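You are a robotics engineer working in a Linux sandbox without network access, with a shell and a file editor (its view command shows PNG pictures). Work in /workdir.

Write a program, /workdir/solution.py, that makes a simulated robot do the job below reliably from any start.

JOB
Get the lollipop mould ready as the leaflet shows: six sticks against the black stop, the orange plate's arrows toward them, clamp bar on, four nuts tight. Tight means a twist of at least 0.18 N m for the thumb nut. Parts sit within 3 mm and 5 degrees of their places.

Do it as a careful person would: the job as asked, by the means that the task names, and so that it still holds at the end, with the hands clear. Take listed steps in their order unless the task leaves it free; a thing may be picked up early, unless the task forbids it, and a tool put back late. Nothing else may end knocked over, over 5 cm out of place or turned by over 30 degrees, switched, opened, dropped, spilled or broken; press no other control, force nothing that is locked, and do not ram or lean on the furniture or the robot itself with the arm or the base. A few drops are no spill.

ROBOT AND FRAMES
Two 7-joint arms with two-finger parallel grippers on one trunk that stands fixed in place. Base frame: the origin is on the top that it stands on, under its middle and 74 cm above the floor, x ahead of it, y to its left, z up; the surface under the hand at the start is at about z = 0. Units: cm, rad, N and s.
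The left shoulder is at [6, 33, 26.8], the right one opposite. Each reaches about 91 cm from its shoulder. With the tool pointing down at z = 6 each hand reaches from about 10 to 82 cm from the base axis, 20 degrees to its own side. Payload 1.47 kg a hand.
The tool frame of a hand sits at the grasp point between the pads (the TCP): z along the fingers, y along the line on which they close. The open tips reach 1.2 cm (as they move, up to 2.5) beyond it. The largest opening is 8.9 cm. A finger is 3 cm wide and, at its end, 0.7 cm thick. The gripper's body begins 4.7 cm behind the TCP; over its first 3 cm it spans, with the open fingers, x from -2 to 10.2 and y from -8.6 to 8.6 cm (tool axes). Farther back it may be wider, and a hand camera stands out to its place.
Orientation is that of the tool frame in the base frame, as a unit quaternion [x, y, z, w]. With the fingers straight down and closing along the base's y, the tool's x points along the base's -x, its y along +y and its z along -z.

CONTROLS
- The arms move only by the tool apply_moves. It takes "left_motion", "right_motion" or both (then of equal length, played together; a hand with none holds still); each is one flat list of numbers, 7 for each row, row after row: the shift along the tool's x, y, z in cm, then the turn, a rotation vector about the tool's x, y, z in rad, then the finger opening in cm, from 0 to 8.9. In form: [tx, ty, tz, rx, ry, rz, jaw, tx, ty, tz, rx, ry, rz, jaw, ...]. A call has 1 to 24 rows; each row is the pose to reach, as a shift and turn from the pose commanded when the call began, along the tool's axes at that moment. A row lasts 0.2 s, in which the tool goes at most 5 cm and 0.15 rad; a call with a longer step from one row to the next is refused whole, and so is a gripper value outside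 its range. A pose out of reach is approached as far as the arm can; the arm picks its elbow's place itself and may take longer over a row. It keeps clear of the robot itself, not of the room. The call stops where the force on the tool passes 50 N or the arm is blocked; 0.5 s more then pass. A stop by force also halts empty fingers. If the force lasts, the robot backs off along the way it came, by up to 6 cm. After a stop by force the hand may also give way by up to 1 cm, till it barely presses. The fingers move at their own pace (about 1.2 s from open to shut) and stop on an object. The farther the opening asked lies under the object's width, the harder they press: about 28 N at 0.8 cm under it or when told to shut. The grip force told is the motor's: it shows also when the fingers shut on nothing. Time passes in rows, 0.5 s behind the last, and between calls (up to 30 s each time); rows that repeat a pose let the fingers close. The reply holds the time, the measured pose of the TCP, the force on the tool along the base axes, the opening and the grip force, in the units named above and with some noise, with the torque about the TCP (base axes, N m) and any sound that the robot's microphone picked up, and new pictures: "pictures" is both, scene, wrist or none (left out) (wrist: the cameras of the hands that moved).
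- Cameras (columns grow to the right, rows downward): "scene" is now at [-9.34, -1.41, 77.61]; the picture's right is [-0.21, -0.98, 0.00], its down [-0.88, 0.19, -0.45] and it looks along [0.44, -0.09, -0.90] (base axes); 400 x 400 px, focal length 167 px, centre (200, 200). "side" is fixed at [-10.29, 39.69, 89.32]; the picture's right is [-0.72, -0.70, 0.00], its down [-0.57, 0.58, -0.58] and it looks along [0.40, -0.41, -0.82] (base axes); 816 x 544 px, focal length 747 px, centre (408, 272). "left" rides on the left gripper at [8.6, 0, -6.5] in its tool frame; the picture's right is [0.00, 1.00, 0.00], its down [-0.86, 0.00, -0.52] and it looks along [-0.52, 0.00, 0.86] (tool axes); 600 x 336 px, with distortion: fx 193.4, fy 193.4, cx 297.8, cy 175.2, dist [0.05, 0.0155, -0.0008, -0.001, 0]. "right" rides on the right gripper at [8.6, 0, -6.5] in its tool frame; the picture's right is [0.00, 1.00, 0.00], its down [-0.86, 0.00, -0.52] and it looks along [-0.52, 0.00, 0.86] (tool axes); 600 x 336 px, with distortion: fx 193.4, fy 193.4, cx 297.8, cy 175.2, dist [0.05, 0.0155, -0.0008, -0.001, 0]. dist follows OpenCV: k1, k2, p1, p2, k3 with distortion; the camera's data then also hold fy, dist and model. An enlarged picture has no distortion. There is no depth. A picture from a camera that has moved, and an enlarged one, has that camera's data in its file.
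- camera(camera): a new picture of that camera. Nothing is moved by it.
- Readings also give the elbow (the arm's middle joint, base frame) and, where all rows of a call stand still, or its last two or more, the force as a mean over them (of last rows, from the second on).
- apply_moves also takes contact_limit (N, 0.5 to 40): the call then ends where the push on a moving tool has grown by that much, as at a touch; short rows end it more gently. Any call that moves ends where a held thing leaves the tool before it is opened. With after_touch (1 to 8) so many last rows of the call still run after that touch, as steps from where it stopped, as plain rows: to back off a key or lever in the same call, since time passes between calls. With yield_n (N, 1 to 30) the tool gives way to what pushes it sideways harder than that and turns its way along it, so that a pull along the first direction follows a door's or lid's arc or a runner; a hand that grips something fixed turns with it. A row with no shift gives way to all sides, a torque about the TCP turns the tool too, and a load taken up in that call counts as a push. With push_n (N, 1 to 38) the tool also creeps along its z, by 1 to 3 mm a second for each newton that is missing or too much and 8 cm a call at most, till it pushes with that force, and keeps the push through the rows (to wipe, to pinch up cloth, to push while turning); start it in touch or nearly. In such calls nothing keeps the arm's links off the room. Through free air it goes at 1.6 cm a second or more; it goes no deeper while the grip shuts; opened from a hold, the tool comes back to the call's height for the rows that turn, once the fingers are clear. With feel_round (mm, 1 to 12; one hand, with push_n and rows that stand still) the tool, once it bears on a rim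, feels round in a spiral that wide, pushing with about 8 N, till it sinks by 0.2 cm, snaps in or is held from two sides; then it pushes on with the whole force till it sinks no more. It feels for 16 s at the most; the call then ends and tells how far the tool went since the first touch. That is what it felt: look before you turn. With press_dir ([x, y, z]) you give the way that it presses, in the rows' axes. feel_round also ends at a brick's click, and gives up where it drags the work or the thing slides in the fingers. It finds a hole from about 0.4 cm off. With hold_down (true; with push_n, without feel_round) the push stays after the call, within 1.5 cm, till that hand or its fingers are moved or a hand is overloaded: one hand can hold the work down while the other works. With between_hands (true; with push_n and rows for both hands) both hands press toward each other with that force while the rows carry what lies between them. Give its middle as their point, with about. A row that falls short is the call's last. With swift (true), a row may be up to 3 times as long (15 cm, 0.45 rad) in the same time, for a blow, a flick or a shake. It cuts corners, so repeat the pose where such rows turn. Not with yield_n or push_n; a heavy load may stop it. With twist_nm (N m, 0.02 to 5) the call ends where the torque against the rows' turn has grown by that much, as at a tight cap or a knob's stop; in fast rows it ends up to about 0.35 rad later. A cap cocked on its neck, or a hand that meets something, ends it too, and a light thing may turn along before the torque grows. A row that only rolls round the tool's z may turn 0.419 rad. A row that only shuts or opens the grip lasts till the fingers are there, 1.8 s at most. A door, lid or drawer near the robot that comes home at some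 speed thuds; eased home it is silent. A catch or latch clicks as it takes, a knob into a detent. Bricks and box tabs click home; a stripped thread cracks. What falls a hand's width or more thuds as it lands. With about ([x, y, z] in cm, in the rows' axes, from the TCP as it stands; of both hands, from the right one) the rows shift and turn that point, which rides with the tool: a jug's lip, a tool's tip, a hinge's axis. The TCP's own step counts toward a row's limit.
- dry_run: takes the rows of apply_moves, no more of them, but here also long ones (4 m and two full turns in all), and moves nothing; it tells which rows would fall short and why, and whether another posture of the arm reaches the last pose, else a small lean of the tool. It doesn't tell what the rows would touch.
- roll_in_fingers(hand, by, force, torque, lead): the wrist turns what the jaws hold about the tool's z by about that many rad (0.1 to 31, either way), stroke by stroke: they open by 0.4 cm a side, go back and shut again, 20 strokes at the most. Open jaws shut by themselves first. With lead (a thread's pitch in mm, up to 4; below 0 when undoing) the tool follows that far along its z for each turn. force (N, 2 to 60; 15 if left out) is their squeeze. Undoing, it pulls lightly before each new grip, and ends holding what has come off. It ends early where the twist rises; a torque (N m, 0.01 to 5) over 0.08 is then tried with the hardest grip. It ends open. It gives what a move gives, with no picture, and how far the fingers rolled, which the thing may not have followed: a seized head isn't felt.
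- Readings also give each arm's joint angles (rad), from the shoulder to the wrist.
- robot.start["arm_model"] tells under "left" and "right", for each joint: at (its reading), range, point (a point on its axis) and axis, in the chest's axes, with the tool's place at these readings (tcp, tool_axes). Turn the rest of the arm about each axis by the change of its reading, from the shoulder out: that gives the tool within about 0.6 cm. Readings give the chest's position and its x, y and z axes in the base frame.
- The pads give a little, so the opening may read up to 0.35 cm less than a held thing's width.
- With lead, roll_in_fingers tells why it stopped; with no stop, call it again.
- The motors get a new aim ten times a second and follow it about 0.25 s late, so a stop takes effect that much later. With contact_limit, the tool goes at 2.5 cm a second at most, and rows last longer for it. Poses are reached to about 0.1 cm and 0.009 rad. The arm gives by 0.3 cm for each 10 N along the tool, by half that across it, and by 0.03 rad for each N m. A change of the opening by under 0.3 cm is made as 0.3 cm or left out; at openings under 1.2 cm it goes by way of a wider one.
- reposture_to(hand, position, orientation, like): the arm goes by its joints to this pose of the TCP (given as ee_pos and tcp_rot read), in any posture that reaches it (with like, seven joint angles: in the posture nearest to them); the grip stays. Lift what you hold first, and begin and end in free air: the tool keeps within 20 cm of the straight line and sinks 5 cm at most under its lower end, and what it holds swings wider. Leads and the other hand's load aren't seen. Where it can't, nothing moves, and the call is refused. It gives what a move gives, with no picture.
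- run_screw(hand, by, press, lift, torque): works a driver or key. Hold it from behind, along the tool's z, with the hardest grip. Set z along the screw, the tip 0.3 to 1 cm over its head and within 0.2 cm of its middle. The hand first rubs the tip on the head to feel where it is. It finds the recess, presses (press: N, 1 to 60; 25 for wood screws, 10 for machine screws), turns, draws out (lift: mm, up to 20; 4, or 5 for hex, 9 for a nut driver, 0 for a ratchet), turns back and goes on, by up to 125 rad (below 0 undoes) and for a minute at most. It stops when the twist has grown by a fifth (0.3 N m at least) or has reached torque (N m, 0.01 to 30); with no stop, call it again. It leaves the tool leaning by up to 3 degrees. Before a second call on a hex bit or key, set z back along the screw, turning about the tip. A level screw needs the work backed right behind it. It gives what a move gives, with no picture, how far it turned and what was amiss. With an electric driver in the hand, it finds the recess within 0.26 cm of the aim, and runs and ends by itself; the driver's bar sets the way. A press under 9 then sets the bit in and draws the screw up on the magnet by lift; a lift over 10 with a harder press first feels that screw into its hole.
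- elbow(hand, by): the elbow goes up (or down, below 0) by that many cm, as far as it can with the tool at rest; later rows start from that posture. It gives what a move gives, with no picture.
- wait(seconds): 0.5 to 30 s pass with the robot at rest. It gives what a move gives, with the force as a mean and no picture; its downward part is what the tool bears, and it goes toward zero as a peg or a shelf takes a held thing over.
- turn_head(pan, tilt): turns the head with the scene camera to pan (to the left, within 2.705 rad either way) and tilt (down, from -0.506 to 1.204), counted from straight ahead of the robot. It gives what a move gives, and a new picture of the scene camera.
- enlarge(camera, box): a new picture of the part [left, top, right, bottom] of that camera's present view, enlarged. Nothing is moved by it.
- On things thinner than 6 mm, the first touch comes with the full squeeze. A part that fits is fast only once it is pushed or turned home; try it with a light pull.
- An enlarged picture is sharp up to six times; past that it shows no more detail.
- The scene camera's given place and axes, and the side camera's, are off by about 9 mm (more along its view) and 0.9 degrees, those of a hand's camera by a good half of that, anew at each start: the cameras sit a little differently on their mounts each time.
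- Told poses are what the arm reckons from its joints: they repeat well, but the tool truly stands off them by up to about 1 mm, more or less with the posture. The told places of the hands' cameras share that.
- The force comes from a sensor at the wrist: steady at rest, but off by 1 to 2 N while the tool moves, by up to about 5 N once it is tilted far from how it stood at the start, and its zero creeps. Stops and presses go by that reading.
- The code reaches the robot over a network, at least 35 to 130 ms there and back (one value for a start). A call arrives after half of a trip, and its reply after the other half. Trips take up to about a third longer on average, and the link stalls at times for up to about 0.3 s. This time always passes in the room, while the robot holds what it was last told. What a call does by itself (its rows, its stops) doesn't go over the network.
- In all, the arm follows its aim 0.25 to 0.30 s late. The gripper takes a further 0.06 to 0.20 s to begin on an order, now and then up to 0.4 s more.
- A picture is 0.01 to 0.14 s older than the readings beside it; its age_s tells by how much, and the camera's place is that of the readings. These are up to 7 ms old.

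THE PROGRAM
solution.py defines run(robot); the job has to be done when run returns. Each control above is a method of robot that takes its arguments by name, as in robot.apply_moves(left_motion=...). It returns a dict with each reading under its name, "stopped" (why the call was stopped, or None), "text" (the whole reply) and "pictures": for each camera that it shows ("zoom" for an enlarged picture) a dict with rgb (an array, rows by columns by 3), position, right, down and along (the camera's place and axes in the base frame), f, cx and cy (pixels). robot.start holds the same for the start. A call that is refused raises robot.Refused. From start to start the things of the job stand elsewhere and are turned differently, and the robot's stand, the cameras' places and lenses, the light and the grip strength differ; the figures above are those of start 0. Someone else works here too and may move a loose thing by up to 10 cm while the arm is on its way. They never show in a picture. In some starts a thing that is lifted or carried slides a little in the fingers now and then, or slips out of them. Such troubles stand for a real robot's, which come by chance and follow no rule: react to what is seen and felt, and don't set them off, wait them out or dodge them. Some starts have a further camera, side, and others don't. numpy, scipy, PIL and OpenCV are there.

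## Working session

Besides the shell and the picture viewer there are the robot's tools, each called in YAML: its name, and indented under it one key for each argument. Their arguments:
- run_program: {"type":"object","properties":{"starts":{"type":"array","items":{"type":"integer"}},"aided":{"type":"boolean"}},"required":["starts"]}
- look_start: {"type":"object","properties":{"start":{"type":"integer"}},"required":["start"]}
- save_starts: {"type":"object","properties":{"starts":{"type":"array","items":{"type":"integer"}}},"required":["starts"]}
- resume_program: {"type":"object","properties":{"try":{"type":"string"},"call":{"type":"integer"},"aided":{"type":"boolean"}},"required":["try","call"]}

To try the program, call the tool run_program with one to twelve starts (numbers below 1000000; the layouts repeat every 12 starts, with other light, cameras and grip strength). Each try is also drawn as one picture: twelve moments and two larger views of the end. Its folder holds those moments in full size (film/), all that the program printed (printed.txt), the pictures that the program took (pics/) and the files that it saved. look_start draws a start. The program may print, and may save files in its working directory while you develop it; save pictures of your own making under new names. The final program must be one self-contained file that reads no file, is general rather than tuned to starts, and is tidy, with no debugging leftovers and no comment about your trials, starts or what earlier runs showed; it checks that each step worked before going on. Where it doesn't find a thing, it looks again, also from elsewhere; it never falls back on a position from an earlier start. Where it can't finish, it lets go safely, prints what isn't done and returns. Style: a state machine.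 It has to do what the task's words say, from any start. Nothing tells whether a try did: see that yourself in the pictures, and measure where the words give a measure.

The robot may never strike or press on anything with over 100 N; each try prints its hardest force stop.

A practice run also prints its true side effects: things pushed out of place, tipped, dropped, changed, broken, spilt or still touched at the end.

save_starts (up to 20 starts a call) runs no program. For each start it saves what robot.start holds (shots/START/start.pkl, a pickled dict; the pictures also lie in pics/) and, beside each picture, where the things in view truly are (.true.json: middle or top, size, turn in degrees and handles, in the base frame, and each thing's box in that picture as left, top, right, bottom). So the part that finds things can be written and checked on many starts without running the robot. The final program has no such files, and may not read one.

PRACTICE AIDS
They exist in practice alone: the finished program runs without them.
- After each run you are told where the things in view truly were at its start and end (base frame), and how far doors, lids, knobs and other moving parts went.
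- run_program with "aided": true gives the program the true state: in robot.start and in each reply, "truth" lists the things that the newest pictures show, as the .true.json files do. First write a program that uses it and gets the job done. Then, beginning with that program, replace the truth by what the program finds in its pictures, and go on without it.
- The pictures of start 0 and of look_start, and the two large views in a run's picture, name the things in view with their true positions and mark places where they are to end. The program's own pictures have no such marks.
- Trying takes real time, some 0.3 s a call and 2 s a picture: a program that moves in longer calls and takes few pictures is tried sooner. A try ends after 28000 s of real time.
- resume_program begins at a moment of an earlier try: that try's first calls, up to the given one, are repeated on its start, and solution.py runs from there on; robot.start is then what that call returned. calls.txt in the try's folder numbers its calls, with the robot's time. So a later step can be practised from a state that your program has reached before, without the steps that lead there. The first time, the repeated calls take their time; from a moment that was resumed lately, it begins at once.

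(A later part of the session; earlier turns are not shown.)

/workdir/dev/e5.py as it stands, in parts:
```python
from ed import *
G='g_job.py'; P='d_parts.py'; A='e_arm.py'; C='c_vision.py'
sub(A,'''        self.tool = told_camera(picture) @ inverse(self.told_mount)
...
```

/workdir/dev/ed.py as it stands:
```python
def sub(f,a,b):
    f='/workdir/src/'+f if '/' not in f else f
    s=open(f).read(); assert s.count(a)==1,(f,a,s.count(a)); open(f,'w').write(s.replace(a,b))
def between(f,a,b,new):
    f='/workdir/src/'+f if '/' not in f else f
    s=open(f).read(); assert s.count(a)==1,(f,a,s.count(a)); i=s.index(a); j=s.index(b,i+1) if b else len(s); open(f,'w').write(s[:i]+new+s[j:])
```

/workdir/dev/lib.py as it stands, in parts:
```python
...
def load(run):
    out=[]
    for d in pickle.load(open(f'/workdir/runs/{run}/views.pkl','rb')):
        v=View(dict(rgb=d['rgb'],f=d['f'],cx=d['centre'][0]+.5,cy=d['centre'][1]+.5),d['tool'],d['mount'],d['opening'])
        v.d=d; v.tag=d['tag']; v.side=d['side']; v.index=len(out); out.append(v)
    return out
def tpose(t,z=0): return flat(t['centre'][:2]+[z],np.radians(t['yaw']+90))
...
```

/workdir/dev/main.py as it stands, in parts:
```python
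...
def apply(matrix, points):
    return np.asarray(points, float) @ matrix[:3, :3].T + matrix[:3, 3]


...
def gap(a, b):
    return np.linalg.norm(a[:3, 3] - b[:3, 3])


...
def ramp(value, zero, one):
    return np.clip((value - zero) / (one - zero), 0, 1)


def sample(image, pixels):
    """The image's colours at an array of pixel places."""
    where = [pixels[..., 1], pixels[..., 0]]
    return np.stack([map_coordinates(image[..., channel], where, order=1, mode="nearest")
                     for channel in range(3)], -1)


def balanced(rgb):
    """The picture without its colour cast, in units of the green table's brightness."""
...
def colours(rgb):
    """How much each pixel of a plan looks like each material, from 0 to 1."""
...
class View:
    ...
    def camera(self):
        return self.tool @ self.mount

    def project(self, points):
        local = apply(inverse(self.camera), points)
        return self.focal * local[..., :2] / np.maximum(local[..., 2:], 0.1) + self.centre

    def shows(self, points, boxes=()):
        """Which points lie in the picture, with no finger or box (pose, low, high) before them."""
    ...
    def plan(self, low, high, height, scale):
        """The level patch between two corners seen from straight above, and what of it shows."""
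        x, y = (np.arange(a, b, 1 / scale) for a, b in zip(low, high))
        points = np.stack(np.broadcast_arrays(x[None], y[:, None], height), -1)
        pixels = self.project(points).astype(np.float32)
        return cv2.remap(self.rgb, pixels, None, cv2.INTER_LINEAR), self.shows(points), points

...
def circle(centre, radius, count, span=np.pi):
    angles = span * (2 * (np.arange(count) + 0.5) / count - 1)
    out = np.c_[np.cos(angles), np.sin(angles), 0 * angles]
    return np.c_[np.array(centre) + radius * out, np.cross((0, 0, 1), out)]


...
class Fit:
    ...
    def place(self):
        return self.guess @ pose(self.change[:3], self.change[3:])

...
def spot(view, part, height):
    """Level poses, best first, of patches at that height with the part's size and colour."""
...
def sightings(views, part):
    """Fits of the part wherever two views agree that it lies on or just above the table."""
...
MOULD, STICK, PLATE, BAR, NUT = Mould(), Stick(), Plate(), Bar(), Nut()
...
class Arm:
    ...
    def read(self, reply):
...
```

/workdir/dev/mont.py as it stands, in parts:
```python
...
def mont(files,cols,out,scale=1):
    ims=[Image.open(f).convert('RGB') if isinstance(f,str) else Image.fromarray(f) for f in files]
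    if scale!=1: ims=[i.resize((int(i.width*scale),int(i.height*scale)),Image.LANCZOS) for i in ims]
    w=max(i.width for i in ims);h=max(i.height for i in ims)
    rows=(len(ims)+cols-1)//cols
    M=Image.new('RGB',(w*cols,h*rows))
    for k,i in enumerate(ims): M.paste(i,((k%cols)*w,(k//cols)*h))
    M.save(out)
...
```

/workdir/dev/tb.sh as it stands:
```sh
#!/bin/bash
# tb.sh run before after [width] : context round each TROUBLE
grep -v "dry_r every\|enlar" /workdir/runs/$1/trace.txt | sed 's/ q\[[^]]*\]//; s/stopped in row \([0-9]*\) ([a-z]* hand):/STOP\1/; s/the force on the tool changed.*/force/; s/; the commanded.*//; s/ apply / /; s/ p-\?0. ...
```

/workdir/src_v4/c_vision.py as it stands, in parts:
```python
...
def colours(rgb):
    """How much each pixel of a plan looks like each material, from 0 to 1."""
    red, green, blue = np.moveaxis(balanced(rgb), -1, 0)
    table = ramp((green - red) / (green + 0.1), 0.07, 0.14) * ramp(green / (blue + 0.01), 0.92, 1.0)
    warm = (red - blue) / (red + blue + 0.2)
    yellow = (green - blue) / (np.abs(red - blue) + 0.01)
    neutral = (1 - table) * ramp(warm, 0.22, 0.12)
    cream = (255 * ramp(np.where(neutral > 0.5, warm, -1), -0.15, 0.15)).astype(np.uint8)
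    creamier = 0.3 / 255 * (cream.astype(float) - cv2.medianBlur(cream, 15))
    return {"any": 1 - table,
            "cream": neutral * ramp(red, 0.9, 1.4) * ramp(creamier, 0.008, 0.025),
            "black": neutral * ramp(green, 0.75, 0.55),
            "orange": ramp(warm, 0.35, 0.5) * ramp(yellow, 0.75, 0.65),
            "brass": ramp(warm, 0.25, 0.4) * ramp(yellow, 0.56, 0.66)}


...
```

```bash
cd /workdir && grep -n "==\|#" runs/024_start62/trace.txt | awk -F: '$1>0' | sed -n '/nut 1:find/,$p' | grep -v "measure_grip\|track_mould\|choose_sweep\|make_room\|inspect\|next_step\|part in tool\|# grip\|sweep" | cut -c1-260 | head -90
```

```text
472:== nut 1:find t=438 call=350
475:== nut 1:survey t=445 call=352
509:   # found ['[26.09, 17.28, -0.26] y-90.0 p-0.000 r0.000', '[25.02, 25.96, -0.06] y-90.0 p0.000 r0.000', '[22.57, 35.5, 0.02] y-90.0 p0.000 r0.000']
510:== nut 1:approach t=497 call=397
517:   # fit nut [90, 91] sup 0.94 [26.02, 17.48, -0.09] y30.0 p0.009 r-0.009 d [0.4, 2.1, 1.8, 8.8, 8.7, 0.0]
518:   # true ([-0.01, 0.03, 0.05], -89.0)
519:== nut 1:pick t=506 call=405
525:== nut 1:carry t=516 call=410
530:   # fit nut [92] sup 0.94 [25.87, 7.81, 6.64] y36.6 p0.002 r-0.001 d [-0.0, -0.4, -0.0, -0.0, -0.0, 0.0]
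534:   # fit assembly [93] sup 0.90 [20.09, -4.66, 0.03] y-8.5 p-0.002 r-0.003 d [1.0, -0.2, -0.8, -1.7, 2.6, 1.1]
536:== nut 1:lower t=519 call=415
541:== nut 1:screw t=526 call=419
546:== nut 1:check_place t=531 call=421
550:   # fit nut [94, 95] sup 0.78 [25.83, 7.7, 3.54] y36.5 p-0.000 r-0.000 d [-0.7, 0.3, -0.6, -0.0, 0.0, 0.0]
551:   # true ([-0.09, 0.05, 0.05], -77.0)
596:== nut 1:check_place t=628 call=469
600:   # fit nut [96, 97] sup 0.81 [25.84, 7.78, 3.02] y36.5 p-0.000 r-0.000 d [0.6, 0.5, 0.2, -0.0, 0.0, 0.0]
601:   # true ([0.04, 0.09, -0.05], -115.0)
603:== nut 2:find t=631 call=474
604:== nut 2:approach t=631 call=474
611:   # fit nut [98, 99] sup 1.00 [25.01, 25.93, -0.01] y75.0 p0.000 r0.000 d [-0.3, -0.0, 0.5, 0.0, -0.0, 0.0]
612:   # true ([0.06, 0.03, 0.05], -106.0)
613:== nut 2:pick t=640 call=482
619:== nut 2:carry t=649 call=487
624:   # fit nut [100] sup 1.00 [14.32, -17.04, 6.61] y21.5 p-0.007 r-0.001 d [-0.1, -0.3, -0.0, -0.0, -0.0, -0.0]
628:   # fit assembly [101] sup 0.90 [20.0, -4.75, 0.0] y-8.8 p-0.001 r0.001 d [-0.7, -1.0, -0.3, -0.9, -0.9, -3.9]
630:== nut 2:lower t=654 call=492
635:== nut 2:screw t=660 call=496
640:== nut 2:check_place t=665 call=498
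644:   # fit nut [102, 103] sup 0.93 [14.19, -16.98, 3.6] y21.2 p-0.000 r-0.000 d [0.8, 1.0, -0.0, -0.0, 0.0, -0.0]
645:   # true ([0.08, 0.08, 0.05], -160.0)
702:== nut 2:check_place t=773 call=558
706:   # fit nut [104, 105] sup 0.96 [14.06, -16.94, 2.93] y21.2 p0.000 r0.000 d [-1.0, 0.8, -0.7, 0.0, -0.0, -0.0]
707:   # true ([-0.05, 0.11, -0.05], 176.0)
709:== nut 3:find t=777 call=563
710:== nut 3:approach t=777 call=563
717:   # fit nut [106, 107] sup 0.99 [22.5, 35.53, -0.06] y60.0 p0.000 r-0.000 d [-0.1, 0.8, -0.8, 0.0, 0.0, 0.0]
718:   # true ([-0.03, -0.02, 0.05], -94.0)
719:== nut 3:pick t=785 call=571
725:== nut 3:carry t=794 call=576
730:   # fit nut [108] sup 1.00 [21.63, -18.42, 6.65] y20.9 p-0.000 r-0.004 d [-0.0, -0.8, -0.0, 0.0, 0.0, 0.0]
734:   # fit assembly [109] sup 0.92 [19.97, -4.69, 0.01] y-8.8 p-0.001 r-0.001 d [-0.4, 0.6, 0.1, -0.5, 1.2, -1.5]
736:== nut 3:lower t=800 call=581
741:== nut 3:screw t=806 call=585
747:== nut 3:check_place t=812 call=588
751:   # fit nut [110, 111] sup 0.91 [21.68, -18.16, 3.62] y21.2 p0.000 r-0.000 d [-1.0, 1.2, 0.2, 0.0, 0.0, 0.0]
752:   # true ([-0.1, 0.07, 0.05], -142.0)
798:== nut 3:check_place t=914 call=637
802:   # fit nut [112, 113] sup 1.00 [21.55, -18.19, 3.01] y21.2 p-0.000 r0.000 d [-1.3, 0.1, 0.1, -0.0, -0.0, 0.0]
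803:   # true ([-0.18, 0.02, -0.05], 155.0)
805:== nut 4:find t=918 call=642
806:== nut 4:survey t=918 call=642
839:   # found []
841:== nut 4:survey t=971 call=687
875:   # found []
876:   # TROUBLE find no such part is in sight
877:== nut 4:recover t=1022 call=732
878:== nut 4:find t=1022 call=732
880:== nut 4:survey t=1025 call=733
917:   # found []
919:== nut 4:survey t=1083 call=784
956:   # found []
957:   # TROUBLE find no such part is in sight
958:== nut 4:recover t=1137 call=834
959:== nut 4:find t=1137 call=834
961:== nut 4:survey t=1140 call=835
998:   # found []
1000:== nut 4:survey t=1198 call=886
1037:   # found []
1038:   # TROUBLE find no such part is in sight
1039:== nut 4:recover t=1255 call=936
1040:== nut 4:find t=1255 call=936
1041:== nut 4:survey t=1255 call=936
1077:   # found []
1079:== nut 4:survey t=1311 call=986
1116:   # found ['[15.72, 15.86, -0.16] y-90.0 p0.000 r0.000']
1117:== nut 4:approach t=1366 call=1036
1124:   # fit nut [222, 223] sup 1.00 [15.76, 15.78, 0.01] y75.0 p-0.000 r-0.000 d [-0.7, -0.6, 1.6, -0.0, 0.0, 0.0]
1125:   # true ([0.01, 0.06, 0.05], -50.0)
1126:== nut 4:pick t=1375 call=1044
1132:== nut 4:carry t=1384 call=1049
1137:   # fit nut [224] sup 0.99 [18.16, 8.84, 6.57] y36.2 p0.001 r0.003 d [-0.0, -0.5, -0.1, -0.0, 0.0, 0.0]
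1141:   # fit assembly [225] sup 0.94 [19.81, -4.71, 0.02] y-9.6 p-0.001 r0.002 d [-1.6, -0.4, 0.0, -0.6, -1.8, -12.9]
1143:== nut 4:lower t=1387 call=1054
1148:== nut 4:screw t=1393 call=1058
1154:== nut 4:check_place t=1400 call=1061
1158:   # fit nut [226, 227] sup 0.84 [18.07, 8.96, 3.61] y35.4 p-0.000 r-0.000 d [0.0, 1.1, 0.1, -0.0, 0.0, -0.0]
1159:   # true ([0.05, 0.13, 0.05], -91.0)
1205:== nut 4:check_place t=1506 call=1110
1209:   # fit nut [228, 229] sup 0.85 [17.97, 8.92, 3.01] y35.4 p-0.000 r0.000 d [-1.0, 0.3, 0.1, -0.0, -0.0, -0.0]
```

```bash
cd /workdir && cat dev/lib.py dev/mont.py; ls dev; sed -n 806,840p runs/024_start62/trace.txt | cut -c1-120
```

```text
import sys,pickle,glob,time,os
sys.path[:0]=['/workdir/dev']
exec(''.join(open(f).read() for f in sorted(glob.glob('/workdir/src/[a-z]_*.py'))))
from mont import mont
np.set_printoptions(precision=3,suppress=True,linewidth=200)
def load(run):
    out=[]
    for d in pickle.load(open(f'/workdir/runs/{run}/views.pkl','rb')):
        v=View(dict(rgb=d['rgb'],f=d['f'],cx=d['centre'][0]+.5,cy=d['centre'][1]+.5),d['tool'],d['mount'],d['opening'])
        v.d=d; v.tag=d['tag']; v.side=d['side']; v.index=len(out); out.append(v)
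    return out
def tpose(t,z=0): return flat(t['centre'][:2]+[z],np.radians(t['yaw']+90))
def draw(v,items,scale=1.0,hidden=()):
    im=cv2.resize(v.rgb,None,fx=scale,fy=scale,interpolation=cv2.INTER_CUBIC)
    for sh,pl in items:
        rows=sh.outline(apply(inverse(pl),v.camera[:3,3]));P=apply(pl,rows[:,:3]);P=P[v.shows(P,sh.solid(pl)+list(hidden))]
        for u in v.project(P): cv2.circle(im,tuple(np.round(((u+0.5)*scale-0.5)*8).astype(int).tolist()),6,(255,0,0),-1,cv2.LINE_AA,3)
    return im
import sys
from PIL import Image
import numpy as np
def mont(files,cols,out,scale=1):
    ims=[Image.open(f).convert('RGB') if isinstance(f,str) else Image.fromarray(f) for f in files]
    if scale!=1: ims=[i.resize((int(i.width*scale),int(i.height*scale)),Image.LANCZOS) for i in ims]
    w=max(i.width for i in ims);h=max(i.height for i in ims)
    rows=(len(ims)+cols-1)//cols
    M=Image.new('RGB',(w*cols,h*rows))
    for k,i in enumerate(ims): M.paste(i,((k%cols)*w,(k//cols)*h))
    M.save(out)
if __name__=='__main__':
    mont(sys.argv[3:],int(sys.argv[2]),sys.argv[1])
b0.png
b1.png
b2.png
e1.py
e2.py
e3.py
e4.py
e5.py
e6.py
ed.py
efit.py
endstate.py
fit0.py
fit1.pkl
fit1.py
fit2.pkl
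fit2.py
grid.py
hooks.py
kin0.py
kin1.py
kin2.py
kin3.py
lib.py
m1.png
m2.png
m3.png
main.py
map1.py
map2.py
mk.sh
mock.py
mont.py
mounts.pkl
o1.txt
o2.txt
ortho.py
scenes.png
showlog.py
stress.py
summ.py
t_collect.py
t_dev.py
t_map.py
t_none.py
t_pos.py
t_x.py
tb.sh
tr.sh
truths.py
v1.py
v2.py
v3.py
v4.py
v5.py
v6.py
w1.py
w2.py
w3.py
w4.py
w5.py
w6.py
w7.py
w8.py
x1.py
x2.py
x3.py
x4.py
x5.py
x6.py
x7.py
x8.py
xlib.py
== nut 4:survey t=918 call=642
643 919.2 apply L1 [22.42,-22.99,11.93] y-171.1 l0.00 w8.87 g0.0 F[-0.5,-0.5,-0.3] T[0.06,-0.07,-0.01] q[1.6,0.5,-0.3,1.
644 924.2 repos L0 [29.98,14.0,26.98] y17.3 l0.40 w8.87 g0.0 F[-0.8,-0.3,-0.1] T[0.03,-0.1,0.0] q[0.7,-0.4,-0.2,2.3,0.2,
646 925.2 enlar [45, 25, 555, 311] view114
647 925.2 dry_r every row is in reach
648 926.4 apply L2 [23.96,8.0,27.03] y17.0 l0.40 w8.87 g0.1 F[-1.1,-0.2,-0.1] T[0.0,-0.13,0.01] q[0.7,-0.4,-0.0,2.3,0.3,
650 927.5 enlar [45, 25, 555, 311] view115
651 929.6 repos L0 [30.01,42.01,27.04] y28.9 l0.40 w8.87 g0.1 F[-1.0,-0.1,0.0] T[-0.01,-0.14,0.02] q[0.4,-0.5,-0.7,2.3,-
653 930.7 enlar [45, 25, 555, 311] view116
654 930.7 dry_r every row is in reach
655 931.9 apply L2 [23.99,35.98,26.98] y28.6 l0.40 w8.87 g0.0 F[-0.8,-0.3,0.1] T[0.04,-0.11,0.01] q[0.4,-0.8,-0.5,2.5,-0
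657 932.9 enlar [45, 25, 555, 311] view117
658 935.9 repos L0 [24.12,-3.91,26.99] y0.1 l0.40 w8.87 g0.0 F[-0.6,-0.2,-0.4] T[0.02,-0.06,-0.01] q[1.1,-0.0,-0.1,2.0,0
660 937.0 enlar [45, 25, 555, 311] view118
661 937.0 dry_r every row is in reach
662 938.2 apply L2 [17.89,-10.08,26.99] y-0.1 l0.40 w8.87 g0.1 F[-0.8,-0.1,-0.1] T[0.01,-0.09,0.0] q[1.1,0.0,-0.0,1.9,0.
664 939.2 enlar [45, 25, 555, 311] view119
665 942.4 repos L0 [32.02,24.06,26.95] y85.8 l0.40 w8.87 g0.1 F[-0.6,-0.5,-0.1] T[0.05,-0.08,0.04] q[-0.3,-0.8,0.2,2.6,0
667 943.4 enlar [45, 25, 555, 311] view120
668 943.4 dry_r every row is in reach
669 944.7 apply L2 [26.01,17.98,27.02] y86.3 l0.40 w8.87 g0.1 F[-0.8,-0.4,-0.1] T[0.04,-0.1,0.03] q[-0.2,-1.0,0.3,2.7,0.
671 945.8 enlar [45, 25, 555, 311] view121
672 953.0 repos L0 [29.98,-4.01,26.97] y-80.3 l0.40 w8.87 g0.0 F[-0.6,-0.3,-0.3] T[0.06,-0.07,-0.04] q[1.9,0.3,-1.0,1.6,
674 954.0 enlar [45, 25, 555, 311] view122
675 954.0 dry_r every row is in reach
676 955.2 apply L2 [24.02,-9.98,27.02] y-80.2 l0.40 w8.87 g0.1 F[-0.4,-0.2,-0.4] T[0.03,-0.05,-0.03] q[1.9,0.4,-0.9,1.5,
678 956.3 enlar [45, 25, 555, 311] view123
679 960.6 repos L0 [37.92,26.21,24.76] y174.6 l-0.01 w8.87 g0.1 F[-0.6,-0.2,-0.4] T[0.02,-0.09,0.0] q[0.2,-0.5,0.0,2.4,0
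680 964.4 repos L0 [31.99,50.0,27.02] y80.3 l0.40 w8.87 g0.0 F[-0.6,-0.1,-0.5] T[-0.03,-0.09,0.02] q[-0.6,-0.3,-0.2,2.2,
682 965.4 enlar [45, 25, 555, 311] view124
683 965.4 dry_r every row is in reach
684 966.8 apply L2 [26.0,44.0,26.96] y80.5 l0.40 w8.87 g0.2 F[-0.6,0.0,-0.2] T[-0.03,-0.08,0.03] q[-0.6,-0.6,-0.1,2.5,0.
686 967.8 enlar [45, 25, 555, 311] view125
   # found []
687 971.2 repos L0 [37.93,65.16,16.12] y-162.5 l0.05 w8.87 g0.0 F[-0.5,-0.5,-0.3] T[0.07,-0.07,0.01] q[-2.1,0.0,1.3,2.2,
```

```bash
cd /workdir/dev && cat > y1.py <<'E'
from lib import *
V=load('024_start62'); P=np.array([15.7,15.8,0.75])
ims=[]
for i in (114,115,118,119,120,121):
    v=V[i]; im=v.rgb.copy(); u=v.project(P); cv2.circle(im,tuple(u.astype(int).tolist()),16,(255,0,0),1); ims.append(im)
    rgb,shown,pts=v.plan(P[:2]-1,P[:2]+1,0.75,6)
    print(i,v.shows(P[None]),[p[:2,3].round(1).tolist() for p in spot(v,NUT,0.75)], rgb.reshape(-1,3).mean(0))
mont(ims,2,'m1.png')
E
python3 y1.py
```

```text
114 [ True] [[21.2, -21.7], [15.8, 15.9]] [179.819 151.403  60.806]
115 [ True] [] [110.681  92.236  35.278]
118 [ True] [] [114.764  96.993  36.542]
119 [ True] [] [80.778 70.729 25.194]
120 [ True] [[25.2, 6.5]] [225.896 224.757 130.576]
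121 [ True] [[15.7, 15.9], [25.8, 7.3]] [201.354 170.097  69.25 ]
```

View /workdir/dev/m1.png

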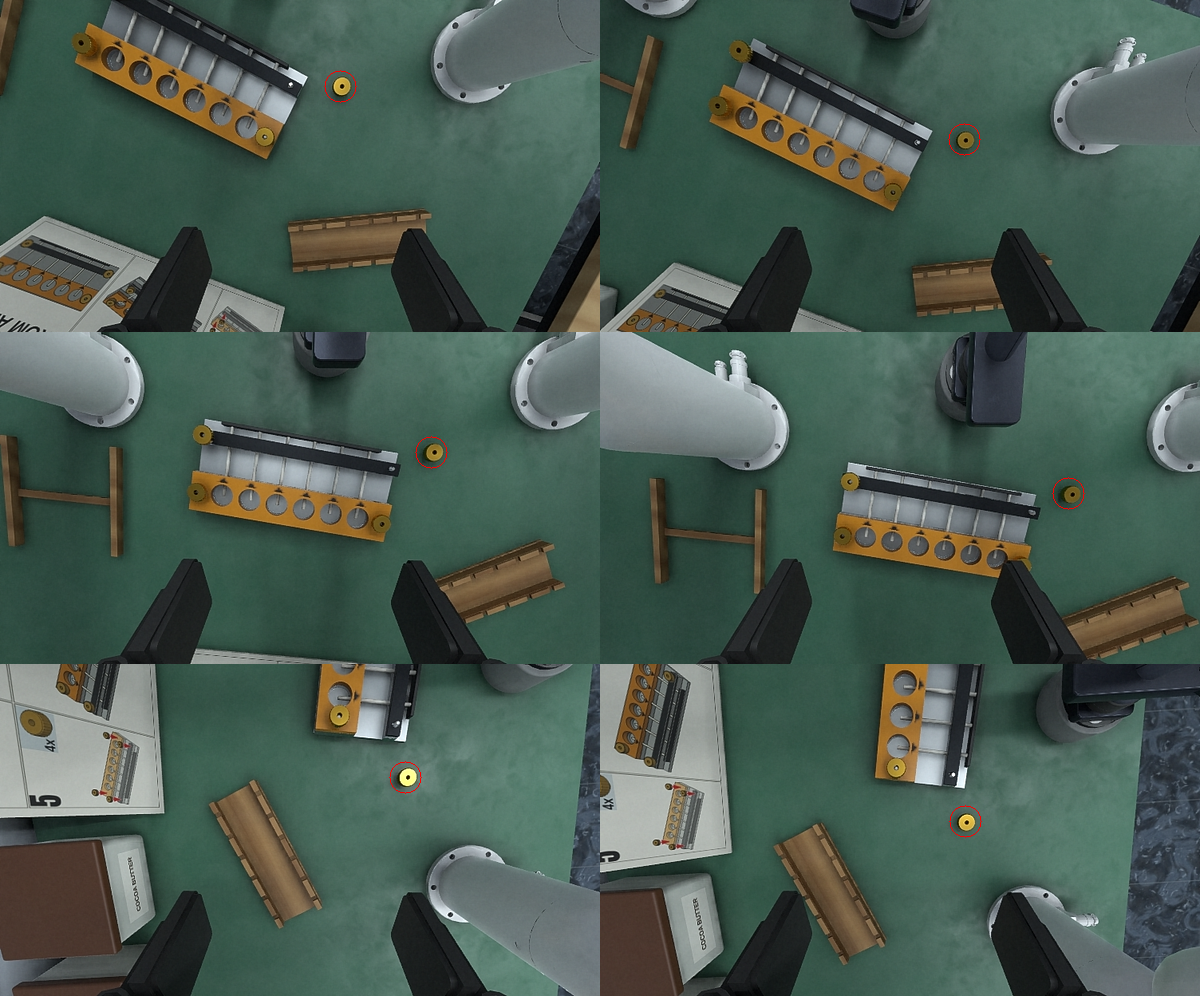

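```bash
cd /workdir/dev && cat > y2.py <<'E'
from lib import *
V=load('024_start62'); P=np.array([15.7,15.8,0.75])
ims=[]
for i in (114,115,118,119,120,121):
    v=V[i]
    reach = 1.5 * (v.camera[2, 3] - .75); middle=v.tool[:2,3]
    rgb, shown, points = v.plan(np.maximum(middle - reach, (-10, -80)), np.minimum(middle + reach, (62, 80)), .75, 6)
    B=balanced(rgb); m=np.linalg.norm(points[...,:2]-P[:2],axis=-1); m=(m<1.0)&(m>.5)
    r,g,b=np.median(B[m],0); C=colours(rgb)
    print(i,np.median(rgb[m],0),np.round([r,g,b],2),'warm',round((r-b)/(r+b+.2),2),'yellow',round((g-b)/(abs(r-b)+.01),2),'brass',C['brass'][m].mean().round(2))
    ims.append(np.uint8(255*np.dstack([C['brass']*shown]*3)))
mont(ims,3,'m1.png',0.8)
E
python3 y2.py
```

```text
114 [200.5 167.5  61. ] [2.67 1.94 0.69] warm 0.55 yellow 0.62 brass 0.59
115 [128. 104.  36.] [1.76 1.24 0.42] warm 0.56 yellow 0.6 brass 0.38
118 [142. 117.  45.] [1.93 1.36 0.52] warm 0.53 yellow 0.59 brass 0.4
119 [104.  90.  31.] [1.43 1.06 0.36] warm 0.54 yellow 0.65 brass 0.54
120 [255. 255. 148.] [2.7  2.49 1.38] warm 0.31 yellow 0.83 brass 0.42
121 [223. 187.  70.] [2.54 1.94 0.7 ] warm 0.53 yellow 0.67 brass 0.99
```

```bash
cd /workdir/dev && ls ../runs | tail -40 | tr '\n' ' '; du -sh ../runs; df -h /workdir | tail -1; cat > y3.py <<'E'
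from lib import *
rows=[]
for run in sorted(glob.glob('/workdir/runs/02[234]_*/views.pkl')):
    run=run.split('/')[-2]; V=load(run); S={'nut':[],'wood':[],'plate':[]}
    for v in V:
        if not v.tag.endswith('survey') or not v.d['truth']: continue
        if sum(map(len,S.values()))>120: break
        reach = 1.5 * (v.camera[2, 3] - .75); middle=v.tool[:2,3]
        rgb, shown, points = v.plan(np.maximum(middle - reach, (-10, -80)), np.minimum(middle + reach, (62, 80)), .75, 2)
        rgb=rgb.astype(np.float32)+1; gain=np.median(balanced(rgb-1)/rgb,(0,1))
        for t in v.d['truth']:
            c=np.array(t['centre']); 
            if t['name'].startswith('thumb nut') and c[2]<1: k='nut'; P=c+circle((0,0,.75),.8,8)[:,:3]
            elif 'stick rest' in t['name']: k='wood'; P=apply(tpose(t,.5),[(a,b,0) for a in(-.5,0,.5) for b in(-5,0,5)])
            elif 'top plate' in t['name']: k='plate'; P=apply(tpose(t,c[2]+.5),[(2.3,b,0) for b in range(-10,10,2)])
            else: continue
            if not v.shows(P).all(): continue
            r,g,b=np.median(sample(v.rgb.astype(float)+1,v.project(P)),0)*gain
            S[k].append(((r-b)/(r+b+.2),(g-b)/(abs(r-b)+.01),r))
    print(run[4:],' | '.join(f"{k} {len(s)} warm {np.percentile(np.array(s)[:,0],[5,50,95]).round(2)} yel {np.percentile(np.array(s)[:,1],[5,50,95]).round(2)}" for k,s in S.items() if s))
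E
python3 y3.py
```

```text
017_start24 017_start27 017_start28 017_start34 018_start34 019_start28 020_start28 021_start28 022_start25 022_start26 022_start29 022_start30 022_start32 022_start33 022_start35 022_start43 023_start48 023_start49 023_start50 023_start51 023_start52 023_start53 023_start54 023_start55 023_start56 023_start57 023_start58 023_start59 024_start60 024_start61 024_start62 024_start63 024_start64 024_start65 024_start66 024_start67 024_start68 024_start69 024_start70 024_start82 6.8G	../runs
/dev/vda        252G  8.2G   73G  11% /
start25 nut 56 warm [0.29 0.54 0.55] yel [0.59 0.61 0.79] | wood 14 warm [0.3  0.33 0.34] yel [0.41 0.43 0.47] | plate 7 warm [0.62 0.63 0.64] yel [0.47 0.49 0.5 ]
start26 nut 68 warm [0.51 0.56 0.58] yel [0.59 0.61 0.68] | wood 11 warm [0.32 0.34 0.34] yel [0.4  0.43 0.48] | plate 13 warm [0.61 0.64 0.66] yel [0.47 0.49 0.51]
start29 nut 51 warm [0.41 0.55 0.57] yel [0.6  0.62 0.71] | wood 11 warm [0.3  0.33 0.34] yel [0.41 0.43 0.46] | plate 6 warm [0.6  0.63 0.64] yel [0.48 0.51 0.53]
start30 nut 37 warm [0.41 0.55 0.56] yel [0.61 0.64 0.77] | wood 10 warm [0.3  0.32 0.34] yel [0.43 0.45 0.47] | plate 6 warm [0.62 0.63 0.64] yel [0.49 0.5  0.52]
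start32 nut 38 warm [0.46 0.55 0.57] yel [0.62 0.64 0.7 ] | wood 6 warm [0.31 0.33 0.34] yel [0.43 0.44 0.46] | plate 6 warm [0.62 0.64 0.65] yel [0.48 0.49 0.52]
start33 nut 56 warm [0.45 0.54 0.56] yel [0.59 0.62 0.69] | wood 11 warm [0.31 0.33 0.33] yel [0.41 0.43 0.47] | plate 8 warm [0.61 0.63 0.64] yel [0.48 0.49 0.51]
start35 nut 73 warm [0.39 0.53 0.56] yel [0.61 0.63 0.82] | wood 10 warm [0.3  0.33 0.34] yel [0.42 0.44 0.48] | plate 6 warm [0.59 0.63 0.64] yel [0.47 0.49 0.51]
start43 nut 81 warm [0.46 0.55 0.57] yel [0.6  0.62 0.67] | wood 16 warm [0.31 0.33 0.34] yel [0.4  0.43 0.45] | plate 11 warm [0.59 0.63 0.65] yel [0.46 0.49 0.51]
start48 nut 50 warm [0.22 0.54 0.56] yel [0.6  0.63 1.11] | wood 10 warm [0.29 0.32 0.33] yel [0.41 0.44 0.46] | plate 8 warm [0.61 0.63 0.65] yel [0.48 0.5  0.52]
start49 nut 44 warm [0.18 0.55 0.57] yel [0.59 0.62 0.9 ] | wood 10 warm [0.3  0.33 0.34] yel [0.41 0.42 0.48] | plate 7 warm [0.61 0.63 0.64] yel [0.48 0.49 0.51]
start50 nut 57 warm [0.52 0.55 0.56] yel [0.6  0.61 0.63] | wood 7 warm [0.32 0.33 0.34] yel [0.41 0.42 0.44] | plate 7 warm [0.63 0.63 0.65] yel [0.48 0.49 0.51]
start51 nut 40 warm [0.41 0.55 0.57] yel [0.61 0.64 0.74] | wood 8 warm [0.29 0.33 0.34] yel [0.43 0.44 0.48] | plate 6 warm [0.61 0.64 0.65] yel [0.47 0.49 0.52]
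start52 nut 48 warm [0.43 0.54 0.56] yel [0.6  0.63 0.71] | wood 8 warm [0.28 0.31 0.33] yel [0.41 0.44 0.48] | plate 8 warm [0.61 0.63 0.65] yel [0.48 0.5  0.52]
start53 nut 57 warm [0.41 0.58 0.6 ] yel [0.58 0.6  0.69] | wood 12 warm [0.3  0.34 0.35] yel [0.39 0.4  0.47] | plate 7 warm [0.61 0.64 0.66] yel [0.46 0.48 0.49]
start54 nut 38 warm [0.44 0.54 0.56] yel [0.62 0.63 0.71] | wood 10 warm [0.29 0.32 0.33] yel [0.42 0.44 0.45] | plate 6 warm [0.62 0.63 0.64] yel [0.46 0.47 0.51]
start55 nut 97 warm [0.3  0.55 0.57] yel [0.59 0.61 0.72] | wood 14 warm [0.32 0.33 0.35] yel [0.39 0.43 0.46] | plate 11 warm [0.61 0.64 0.65] yel [0.46 0.48 0.5 ]
start56 nut 84 warm [0.3  0.55 0.56] yel [0.6  0.64 0.78] | wood 17 warm [0.3  0.33 0.34] yel [0.42 0.45 0.49] | plate 20 warm [0.59 0.62 0.63] yel [0.48 0.51 0.54]
start57 nut 48 warm [0.45 0.55 0.56] yel [0.59 0.62 0.72] | wood 9 warm [0.3  0.32 0.34] yel [0.39 0.43 0.48] | plate 7 warm [0.62 0.64 0.65] yel [0.48 0.48 0.51]
start58 nut 93 warm [0.21 0.55 0.56] yel [0.6  0.63 0.79] | wood 13 warm [0.31 0.32 0.34] yel [0.4  0.46 0.48] | plate 19 warm [0.46 0.63 0.65] yel [0.48 0.5  0.51]
start59 nut 80 warm [0.32 0.51 0.53] yel [0.61 0.62 0.75] | wood 10 warm [0.29 0.33 0.34] yel [0.42 0.44 0.48] | plate 5 warm [0.6  0.62 0.63] yel [0.48 0.5  0.52]
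start60 nut 31 warm [0.46 0.55 0.57] yel [0.6  0.63 0.69] | wood 7 warm [0.3  0.32 0.33] yel [0.42 0.45 0.46] | plate 5 warm [0.63 0.64 0.67] yel [0.48 0.49 0.52]
start61 nut 56 warm [0.21 0.53 0.55] yel [0.6  0.62 1.1 ] | wood 12 warm [0.28 0.32 0.34] yel [0.41 0.42 0.44] | plate 8 warm [0.62 0.63 0.65] yel [0.49 0.49 0.51]
start62 nut 88 warm [0.51 0.56 0.57] yel [0.6  0.61 0.68] | wood 18 warm [0.3  0.33 0.34] yel [0.41 0.44 0.48] | plate 15 warm [0.57 0.64 0.65] yel [0.47 0.48 0.5 ]
start63 nut 23 warm [0.29 0.53 0.54] yel [0.6  0.64 0.74] | wood 6 warm [0.27 0.3  0.32] yel [0.41 0.44 0.47] | plate 5 warm [0.6  0.63 0.64] yel [0.48 0.5  0.53]
start64 nut 102 warm [0.52 0.55 0.57] yel [0.59 0.61 0.65] | wood 16 warm [0.29 0.32 0.34] yel [0.37 0.43 0.47] | plate 3 warm [0.57 0.63 0.63] yel [0.47 0.47 0.49]
start65 nut 67 warm [0.48 0.55 0.58] yel [0.58 0.62 0.71] | wood 16 warm [0.3  0.32 0.34] yel [0.42 0.43 0.47] | plate 15 warm [0.52 0.63 0.67] yel [0.47 0.48 0.51]
start66 nut 37 warm [0.48 0.55 0.57] yel [0.61 0.63 0.66] | wood 10 warm [0.3  0.32 0.34] yel [0.42 0.44 0.46] | plate 6 warm [0.63 0.63 0.64] yel [0.47 0.48 0.51]
start67 nut 92 warm [0.35 0.53 0.55] yel [0.6  0.62 0.79] | wood 16 warm [0.31 0.33 0.33] yel [0.41 0.43 0.46] | plate 13 warm [0.59 0.61 0.63] yel [0.49 0.51 0.53]
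start68 nut 38 warm [0.37 0.53 0.56] yel [0.63 0.66 0.78] | wood 6 warm [0.3  0.32 0.33] yel [0.44 0.46 0.47] | plate 6 warm [0.61 0.63 0.64] yel [0.48 0.49 0.52]
start69 nut 24 warm [0.51 0.55 0.56] yel [0.62 0.63 0.69] | wood 6 warm [0.29 0.31 0.33] yel [0.4  0.44 0.44] | plate 6 warm [0.62 0.63 0.64] yel [0.48 0.49 0.52]
start70 nut 66 warm [0.4  0.5  0.55] yel [0.6  0.63 0.67] | wood 18 warm [0.3  0.33 0.35] yel [0.39 0.44 0.47] | plate 33 warm [0.58 0.62 0.64] yel [0.47 0.49 0.52]
start82 nut 46 warm [0.36 0.53 0.57] yel [0.6  0.65 0.74] | wood 7 warm [0.3  0.32 0.35] yel [0.4  0.45 0.47] | plate 12 warm [0.59 0.62 0.63] yel [0.48 0.51 0.52]
```

```bash
cd /workdir/dev && cat > y4.py <<'E'
import lib
from lib import *
part={'nut':NUT,'stick':STICK,'bar':BAR,'plate':PLATE}[sys.argv[1]]
key={STICK:'lollipop stick',PLATE:'top plate',BAR:'clamp bar',NUT:'thumb nut'}[part]
if len(sys.argv)>2: exec(open(sys.argv[2]).read())
tot=np.zeros(3,int); scores=[]
for run in sorted(glob.glob('/workdir/runs/02[34]_*/views.pkl')):
    run=run.split('/')[-2]; V=load(run); i=0; n=0
    while i<len(V)-1 and n<4:
        a,b=V[i],V[i+1]
        if not(a.tag.endswith('survey') and b.tag==a.tag and gap(a.tool,b.tool)<10 and a.d['truth']) or (part is NUT and not a.tag.startswith('nut')) or (part in(BAR,PLATE) and a.side=='left') or (part is STICK and not a.tag.startswith('stick')): i+=1; continue
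        i+=2; n+=1
        T=[np.array(t['centre']) for t in a.d['truth']+b.d['truth'] if key in t['name']]
        U=[]
        for c in T:
            if all(np.linalg.norm(c-u)>1 for u in U): U.append(c)
        F=[f.place[:3,3] for f in sightings([a,b],part)]
        loose=[c for c in U if c[2]<part.rest_height+part.middle+.2 and all(v.shows(c+np.array([[0,0,.5],[1,1,.5],[-1,-1,.5],[1,-1,.5],[-1,1,.5]])).all() and np.hypot(*(c-v.tool[:3,3])[:2])<30 for v in(a,b))]
        miss=[c for c in loose if not any(np.hypot(*(c-f)[:2])<1.5 for f in F)]
        false=[f for f in F if not any(np.hypot(*(c-f)[:2])<1.5 for c in U)]
        tot+=(len(loose),len(miss),len(false))
        if miss or false: print(run,a.index,a.tag,'miss',np.round(miss,1).tolist(),'false',np.round(false,1).tolist())
print(tot)
E
cat > p1.py <<'E'
_c=colours
def colours(rgb):
    C=_c(rgb); red, green, blue = np.moveaxis(balanced(rgb), -1, 0)
    warm = (red - blue) / (red + blue + 0.2); yellow = (green - blue) / (np.abs(red - blue) + 0.01)
    C['brass']=ramp(warm,0.2,0.33)*ramp(yellow,0.52,0.58); return C
lib.colours=colours
E
(OMP_NUM_THREADS=1 python3 y4.py nut > o1.txt & OMP_NUM_THREADS=1 python3 y4.py nut p1.py > o2.txt; wait); cat o1.txt; echo; cat o2.txt
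```

```text
023_start48 77 nut 1:survey miss [[16.9, 14.9, 0.8]] false []
023_start49 74 nut 1:survey miss [[25.6, 24.6, 0.8], [23.6, 16.7, 0.8]] false []
023_start49 76 nut 1:survey miss [[29.8, 30.9, 0.8], [25.6, 24.6, 0.8]] false []
023_start49 78 nut 1:survey miss [[23.6, 16.7, 0.8]] false []
023_start50 74 nut 1:survey miss [[26.0, 17.5, 0.8]] false []
023_start50 76 nut 1:survey miss [[22.5, 35.5, 0.8], [25.0, 26.0, 0.8]] false []
023_start50 78 nut 1:survey miss [[15.7, 15.8, 0.8], [26.0, 17.5, 0.8]] false []
023_start52 73 nut 1:survey miss [[20.2, 14.3, 0.8]] false []
023_start52 75 nut 1:survey miss [[14.8, 12.9, 0.8], [20.2, 14.3, 0.8], [36.0, -6.7, 0.8]] false []
023_start53 79 nut 1:survey miss [[6.6, 14.8, 0.8], [12.5, 15.6, 0.8], [21.8, 18.6, 0.8]] false []
023_start53 81 nut 1:survey miss [[29.3, 33.9, 0.8], [21.8, 18.6, 0.8]] false []
023_start53 83 nut 1:survey miss [[6.6, 14.8, 0.8], [12.5, 15.6, 0.8], [21.8, 18.6, 0.8]] false []
023_start55 78 nut 1:survey miss [[20.3, 14.7, 0.8], [22.0, 9.7, 0.8]] false []
023_start55 80 nut 1:survey miss [[21.1, 32.1, 0.8], [23.3, 23.8, 0.8], [20.3, 14.7, 0.8]] false []
023_start55 82 nut 1:survey miss [[20.3, 14.7, 0.8], [22.0, 9.7, 0.8]] false []
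023_start56 76 nut 1:survey miss [[12.7, 13.5, 0.8]] false []
023_start56 80 nut 1:survey miss [[12.7, 13.5, 0.8], [24.7, 15.7, 0.8]] false []
023_start56 82 nut 1:survey miss [[12.7, 13.5, 0.8], [24.7, 15.7, 0.8]] false []
023_start57 68 nut 1:survey miss [[17.5, 16.0, 0.8]] false []
023_start57 72 nut 1:survey miss [[24.5, 18.0, 0.8], [17.5, 16.0, 0.8]] false []
023_start59 82 nut 1:survey miss [[16.9, 29.6, 0.8], [24.7, 13.5, 0.8]] false []
023_start59 84 nut 1:survey miss [[35.9, 22.2, 0.8]] false []
024_start61 81 nut 1:survey miss [[25.6, 24.6, 0.8]] false []
024_start61 83 nut 1:survey miss [[23.6, 16.7, 0.8]] false []
024_start62 78 nut 1:survey miss [[22.5, 35.5, 0.8], [15.7, 15.8, 0.8], [26.0, 17.5, 0.8]] false []
024_start62 80 nut 1:survey miss [[22.5, 35.5, 0.8], [25.0, 26.0, 0.8]] false []
024_start62 82 nut 1:survey miss [[15.7, 15.8, 0.8], [26.0, 17.5, 0.8]] false []
024_start62 84 nut 1:survey miss [[15.7, 15.8, 0.8]] false []
024_start64 118 nut 1:survey miss [[14.8, 12.9, 0.8]] false []
024_start64 120 nut 1:survey miss [[20.2, 14.3, 0.8]] false []
024_start64 122 nut 1:survey miss [[14.8, 12.9, 0.8], [20.2, 14.3, 0.8]] false []
024_start65 74 nut 1:survey miss [[29.3, 34.0, 0.8]] false []
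024_start65 76 nut 1:survey miss [[6.6, 14.8, 0.8], [12.5, 15.6, 0.8], [21.8, 18.6, 0.8]] false []
024_start65 78 nut 1:survey miss [[6.6, 14.8, 0.8], [12.5, 15.6, 0.8]] false []
024_start70 105 nut 4:survey miss [[16.7, 35.5, 0.8]] false []
[189  62   0]

023_start56 82 nut 1:survey miss [[12.7, 13.5, 0.8]] false []
024_start65 78 nut 1:survey miss [[6.6, 14.8, 0.8], [12.5, 15.6, 0.8]] false []
[189   3   0]
```

```bash
cd /workdir/dev && python3 - <<'E'
from ed import *
sub('c_vision.py','ramp(warm, 0.25, 0.4) * ramp(yellow, 0.56, 0.66)','ramp(warm, 0.2, 0.33) * ramp(yellow, 0.52, 0.58)')
E
(OMP_NUM_THREADS=1 timeout 550 python3 y4.py stick > o1.txt & (OMP_NUM_THREADS=1 python3 y4.py bar;OMP_NUM_THREADS=1 python3 y4.py plate) > o2.txt; wait); cat o1.txt; echo; cat o2.txt
```

```text
023_start50 6 stick 1:survey miss [[37.8, 24.6, 1.9]] false []
024_start65 38 stick 6:survey miss [[14.1, 2.0, 2.0]] false []
[274   2   0]

024_start65 52 orange plate:survey miss [[22.3, -39.6, 1.8]] false []
[45  1  0]
[24  0  0]
```

```bash
cd /workdir && dev/tb.sh 024_start70 4 1 150 | grep -v "^== nut 4:recover"| head -60; grep "dry_r" runs/024_start70/trace.txt | grep -v "every row" | cut -c1-260 | tail -8
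```

```text
600 879.4 L1 [23.66,-4.07,11.98] y-125.6 l0.00 w3.76 g0.0 F[0.7,0.2,0.2] 
601 882.9 repos L0 [16.67,35.28,11.97] y-165.1 l-0.50 w3.76 g0.1 F[0.3,0.0,0.5] 
605 885.1 L2 [17.99,30.47,12.0] y-165.1 l-0.50 w3.76 g0.1 F[0.1,0.1,0.2] 
   # fit nut [103, 104] sup 0.57 [16.76, 35.33, -0.05] y105.0 d [0.1, -4.8, -2.1, -0.0, 0.0, 0.0]
   # TROUBLE approach it is not where it was seen
--
== nut 4:approach t=900 call=622
623 902.8 L1 [24.03,8.07,27.01] y17.0 l0.40 w3.76 g0.0 F[0.1,-0.2,0.3] 
624 906.3 repos L0 [16.74,35.06,11.99] y165.0 l-0.50 w3.76 g0.0 F[0.2,-0.2,0.4] 
625 906.3 dry_r left hand would fall short: row 2, 3, 4, 5, 6, 7, 8, 9 (row 2: the arm would meet the robot's body; short by 0.7 cm and 0.0 rad; anoth
   # TROUBLE approach the left hand cannot get down to it
--
== nut 4:approach t=921 call=640
641 923.5 L1 [23.97,7.98,27.01] y17.2 l0.41 w3.79 g0.0 F[0.0,-0.3,0.6] 
642 927.6 repos L0 [16.51,35.67,12.0] y-135.0 l-0.50 w3.79 g0.1 F[0.2,-0.1,0.5] 
643 927.6 dry_r left hand would fall short: row 2, 3, 4, 5, 6, 7, 8, 9 (row 2: the arm would meet the robot's body; short by 0.9 cm and 0.0 rad; anoth
   # TROUBLE approach the left hand cannot get down to it
--
696 992.1 repos R0 [37.93,-65.1,16.1] y162.9 l0.05 w8.88 g0.1 F[0.1,0.3,0.5] 
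== nut 4:approach t=992 call=696
697 996.0 repos L0 [17.15,35.31,12.0] y165.0 l-0.50 w3.79 g0.1 F[0.2,0.1,0.4] 
698 996.0 dry_r left hand would fall short: row 2, 3, 4, 5, 6, 7, 8, 9 (row 2: the arm would meet the robot's body; short by 0.5 cm and 0.0 rad; anoth
   # TROUBLE approach the left hand cannot get down to it
625 906.3 dry_r left hand would fall short: row 2, 3, 4, 5, 6, 7, 8, 9 (row 2: the arm would meet the robot's body; short by 0.7 cm and 0.0 rad; another posture of the arm reaches the last pose)
643 927.6 dry_r left hand would fall short: row 2, 3, 4, 5, 6, 7, 8, 9 (row 2: the arm would meet the robot's body; short by 0.9 cm and 0.0 rad; another posture of the arm reaches the last pose)
698 996.0 dry_r left hand would fall short: row 2, 3, 4, 5, 6, 7, 8, 9 (row 2: the arm would meet the robot's body; short by 0.5 cm and 0.0 rad; another posture of the arm reaches the last pose)
```

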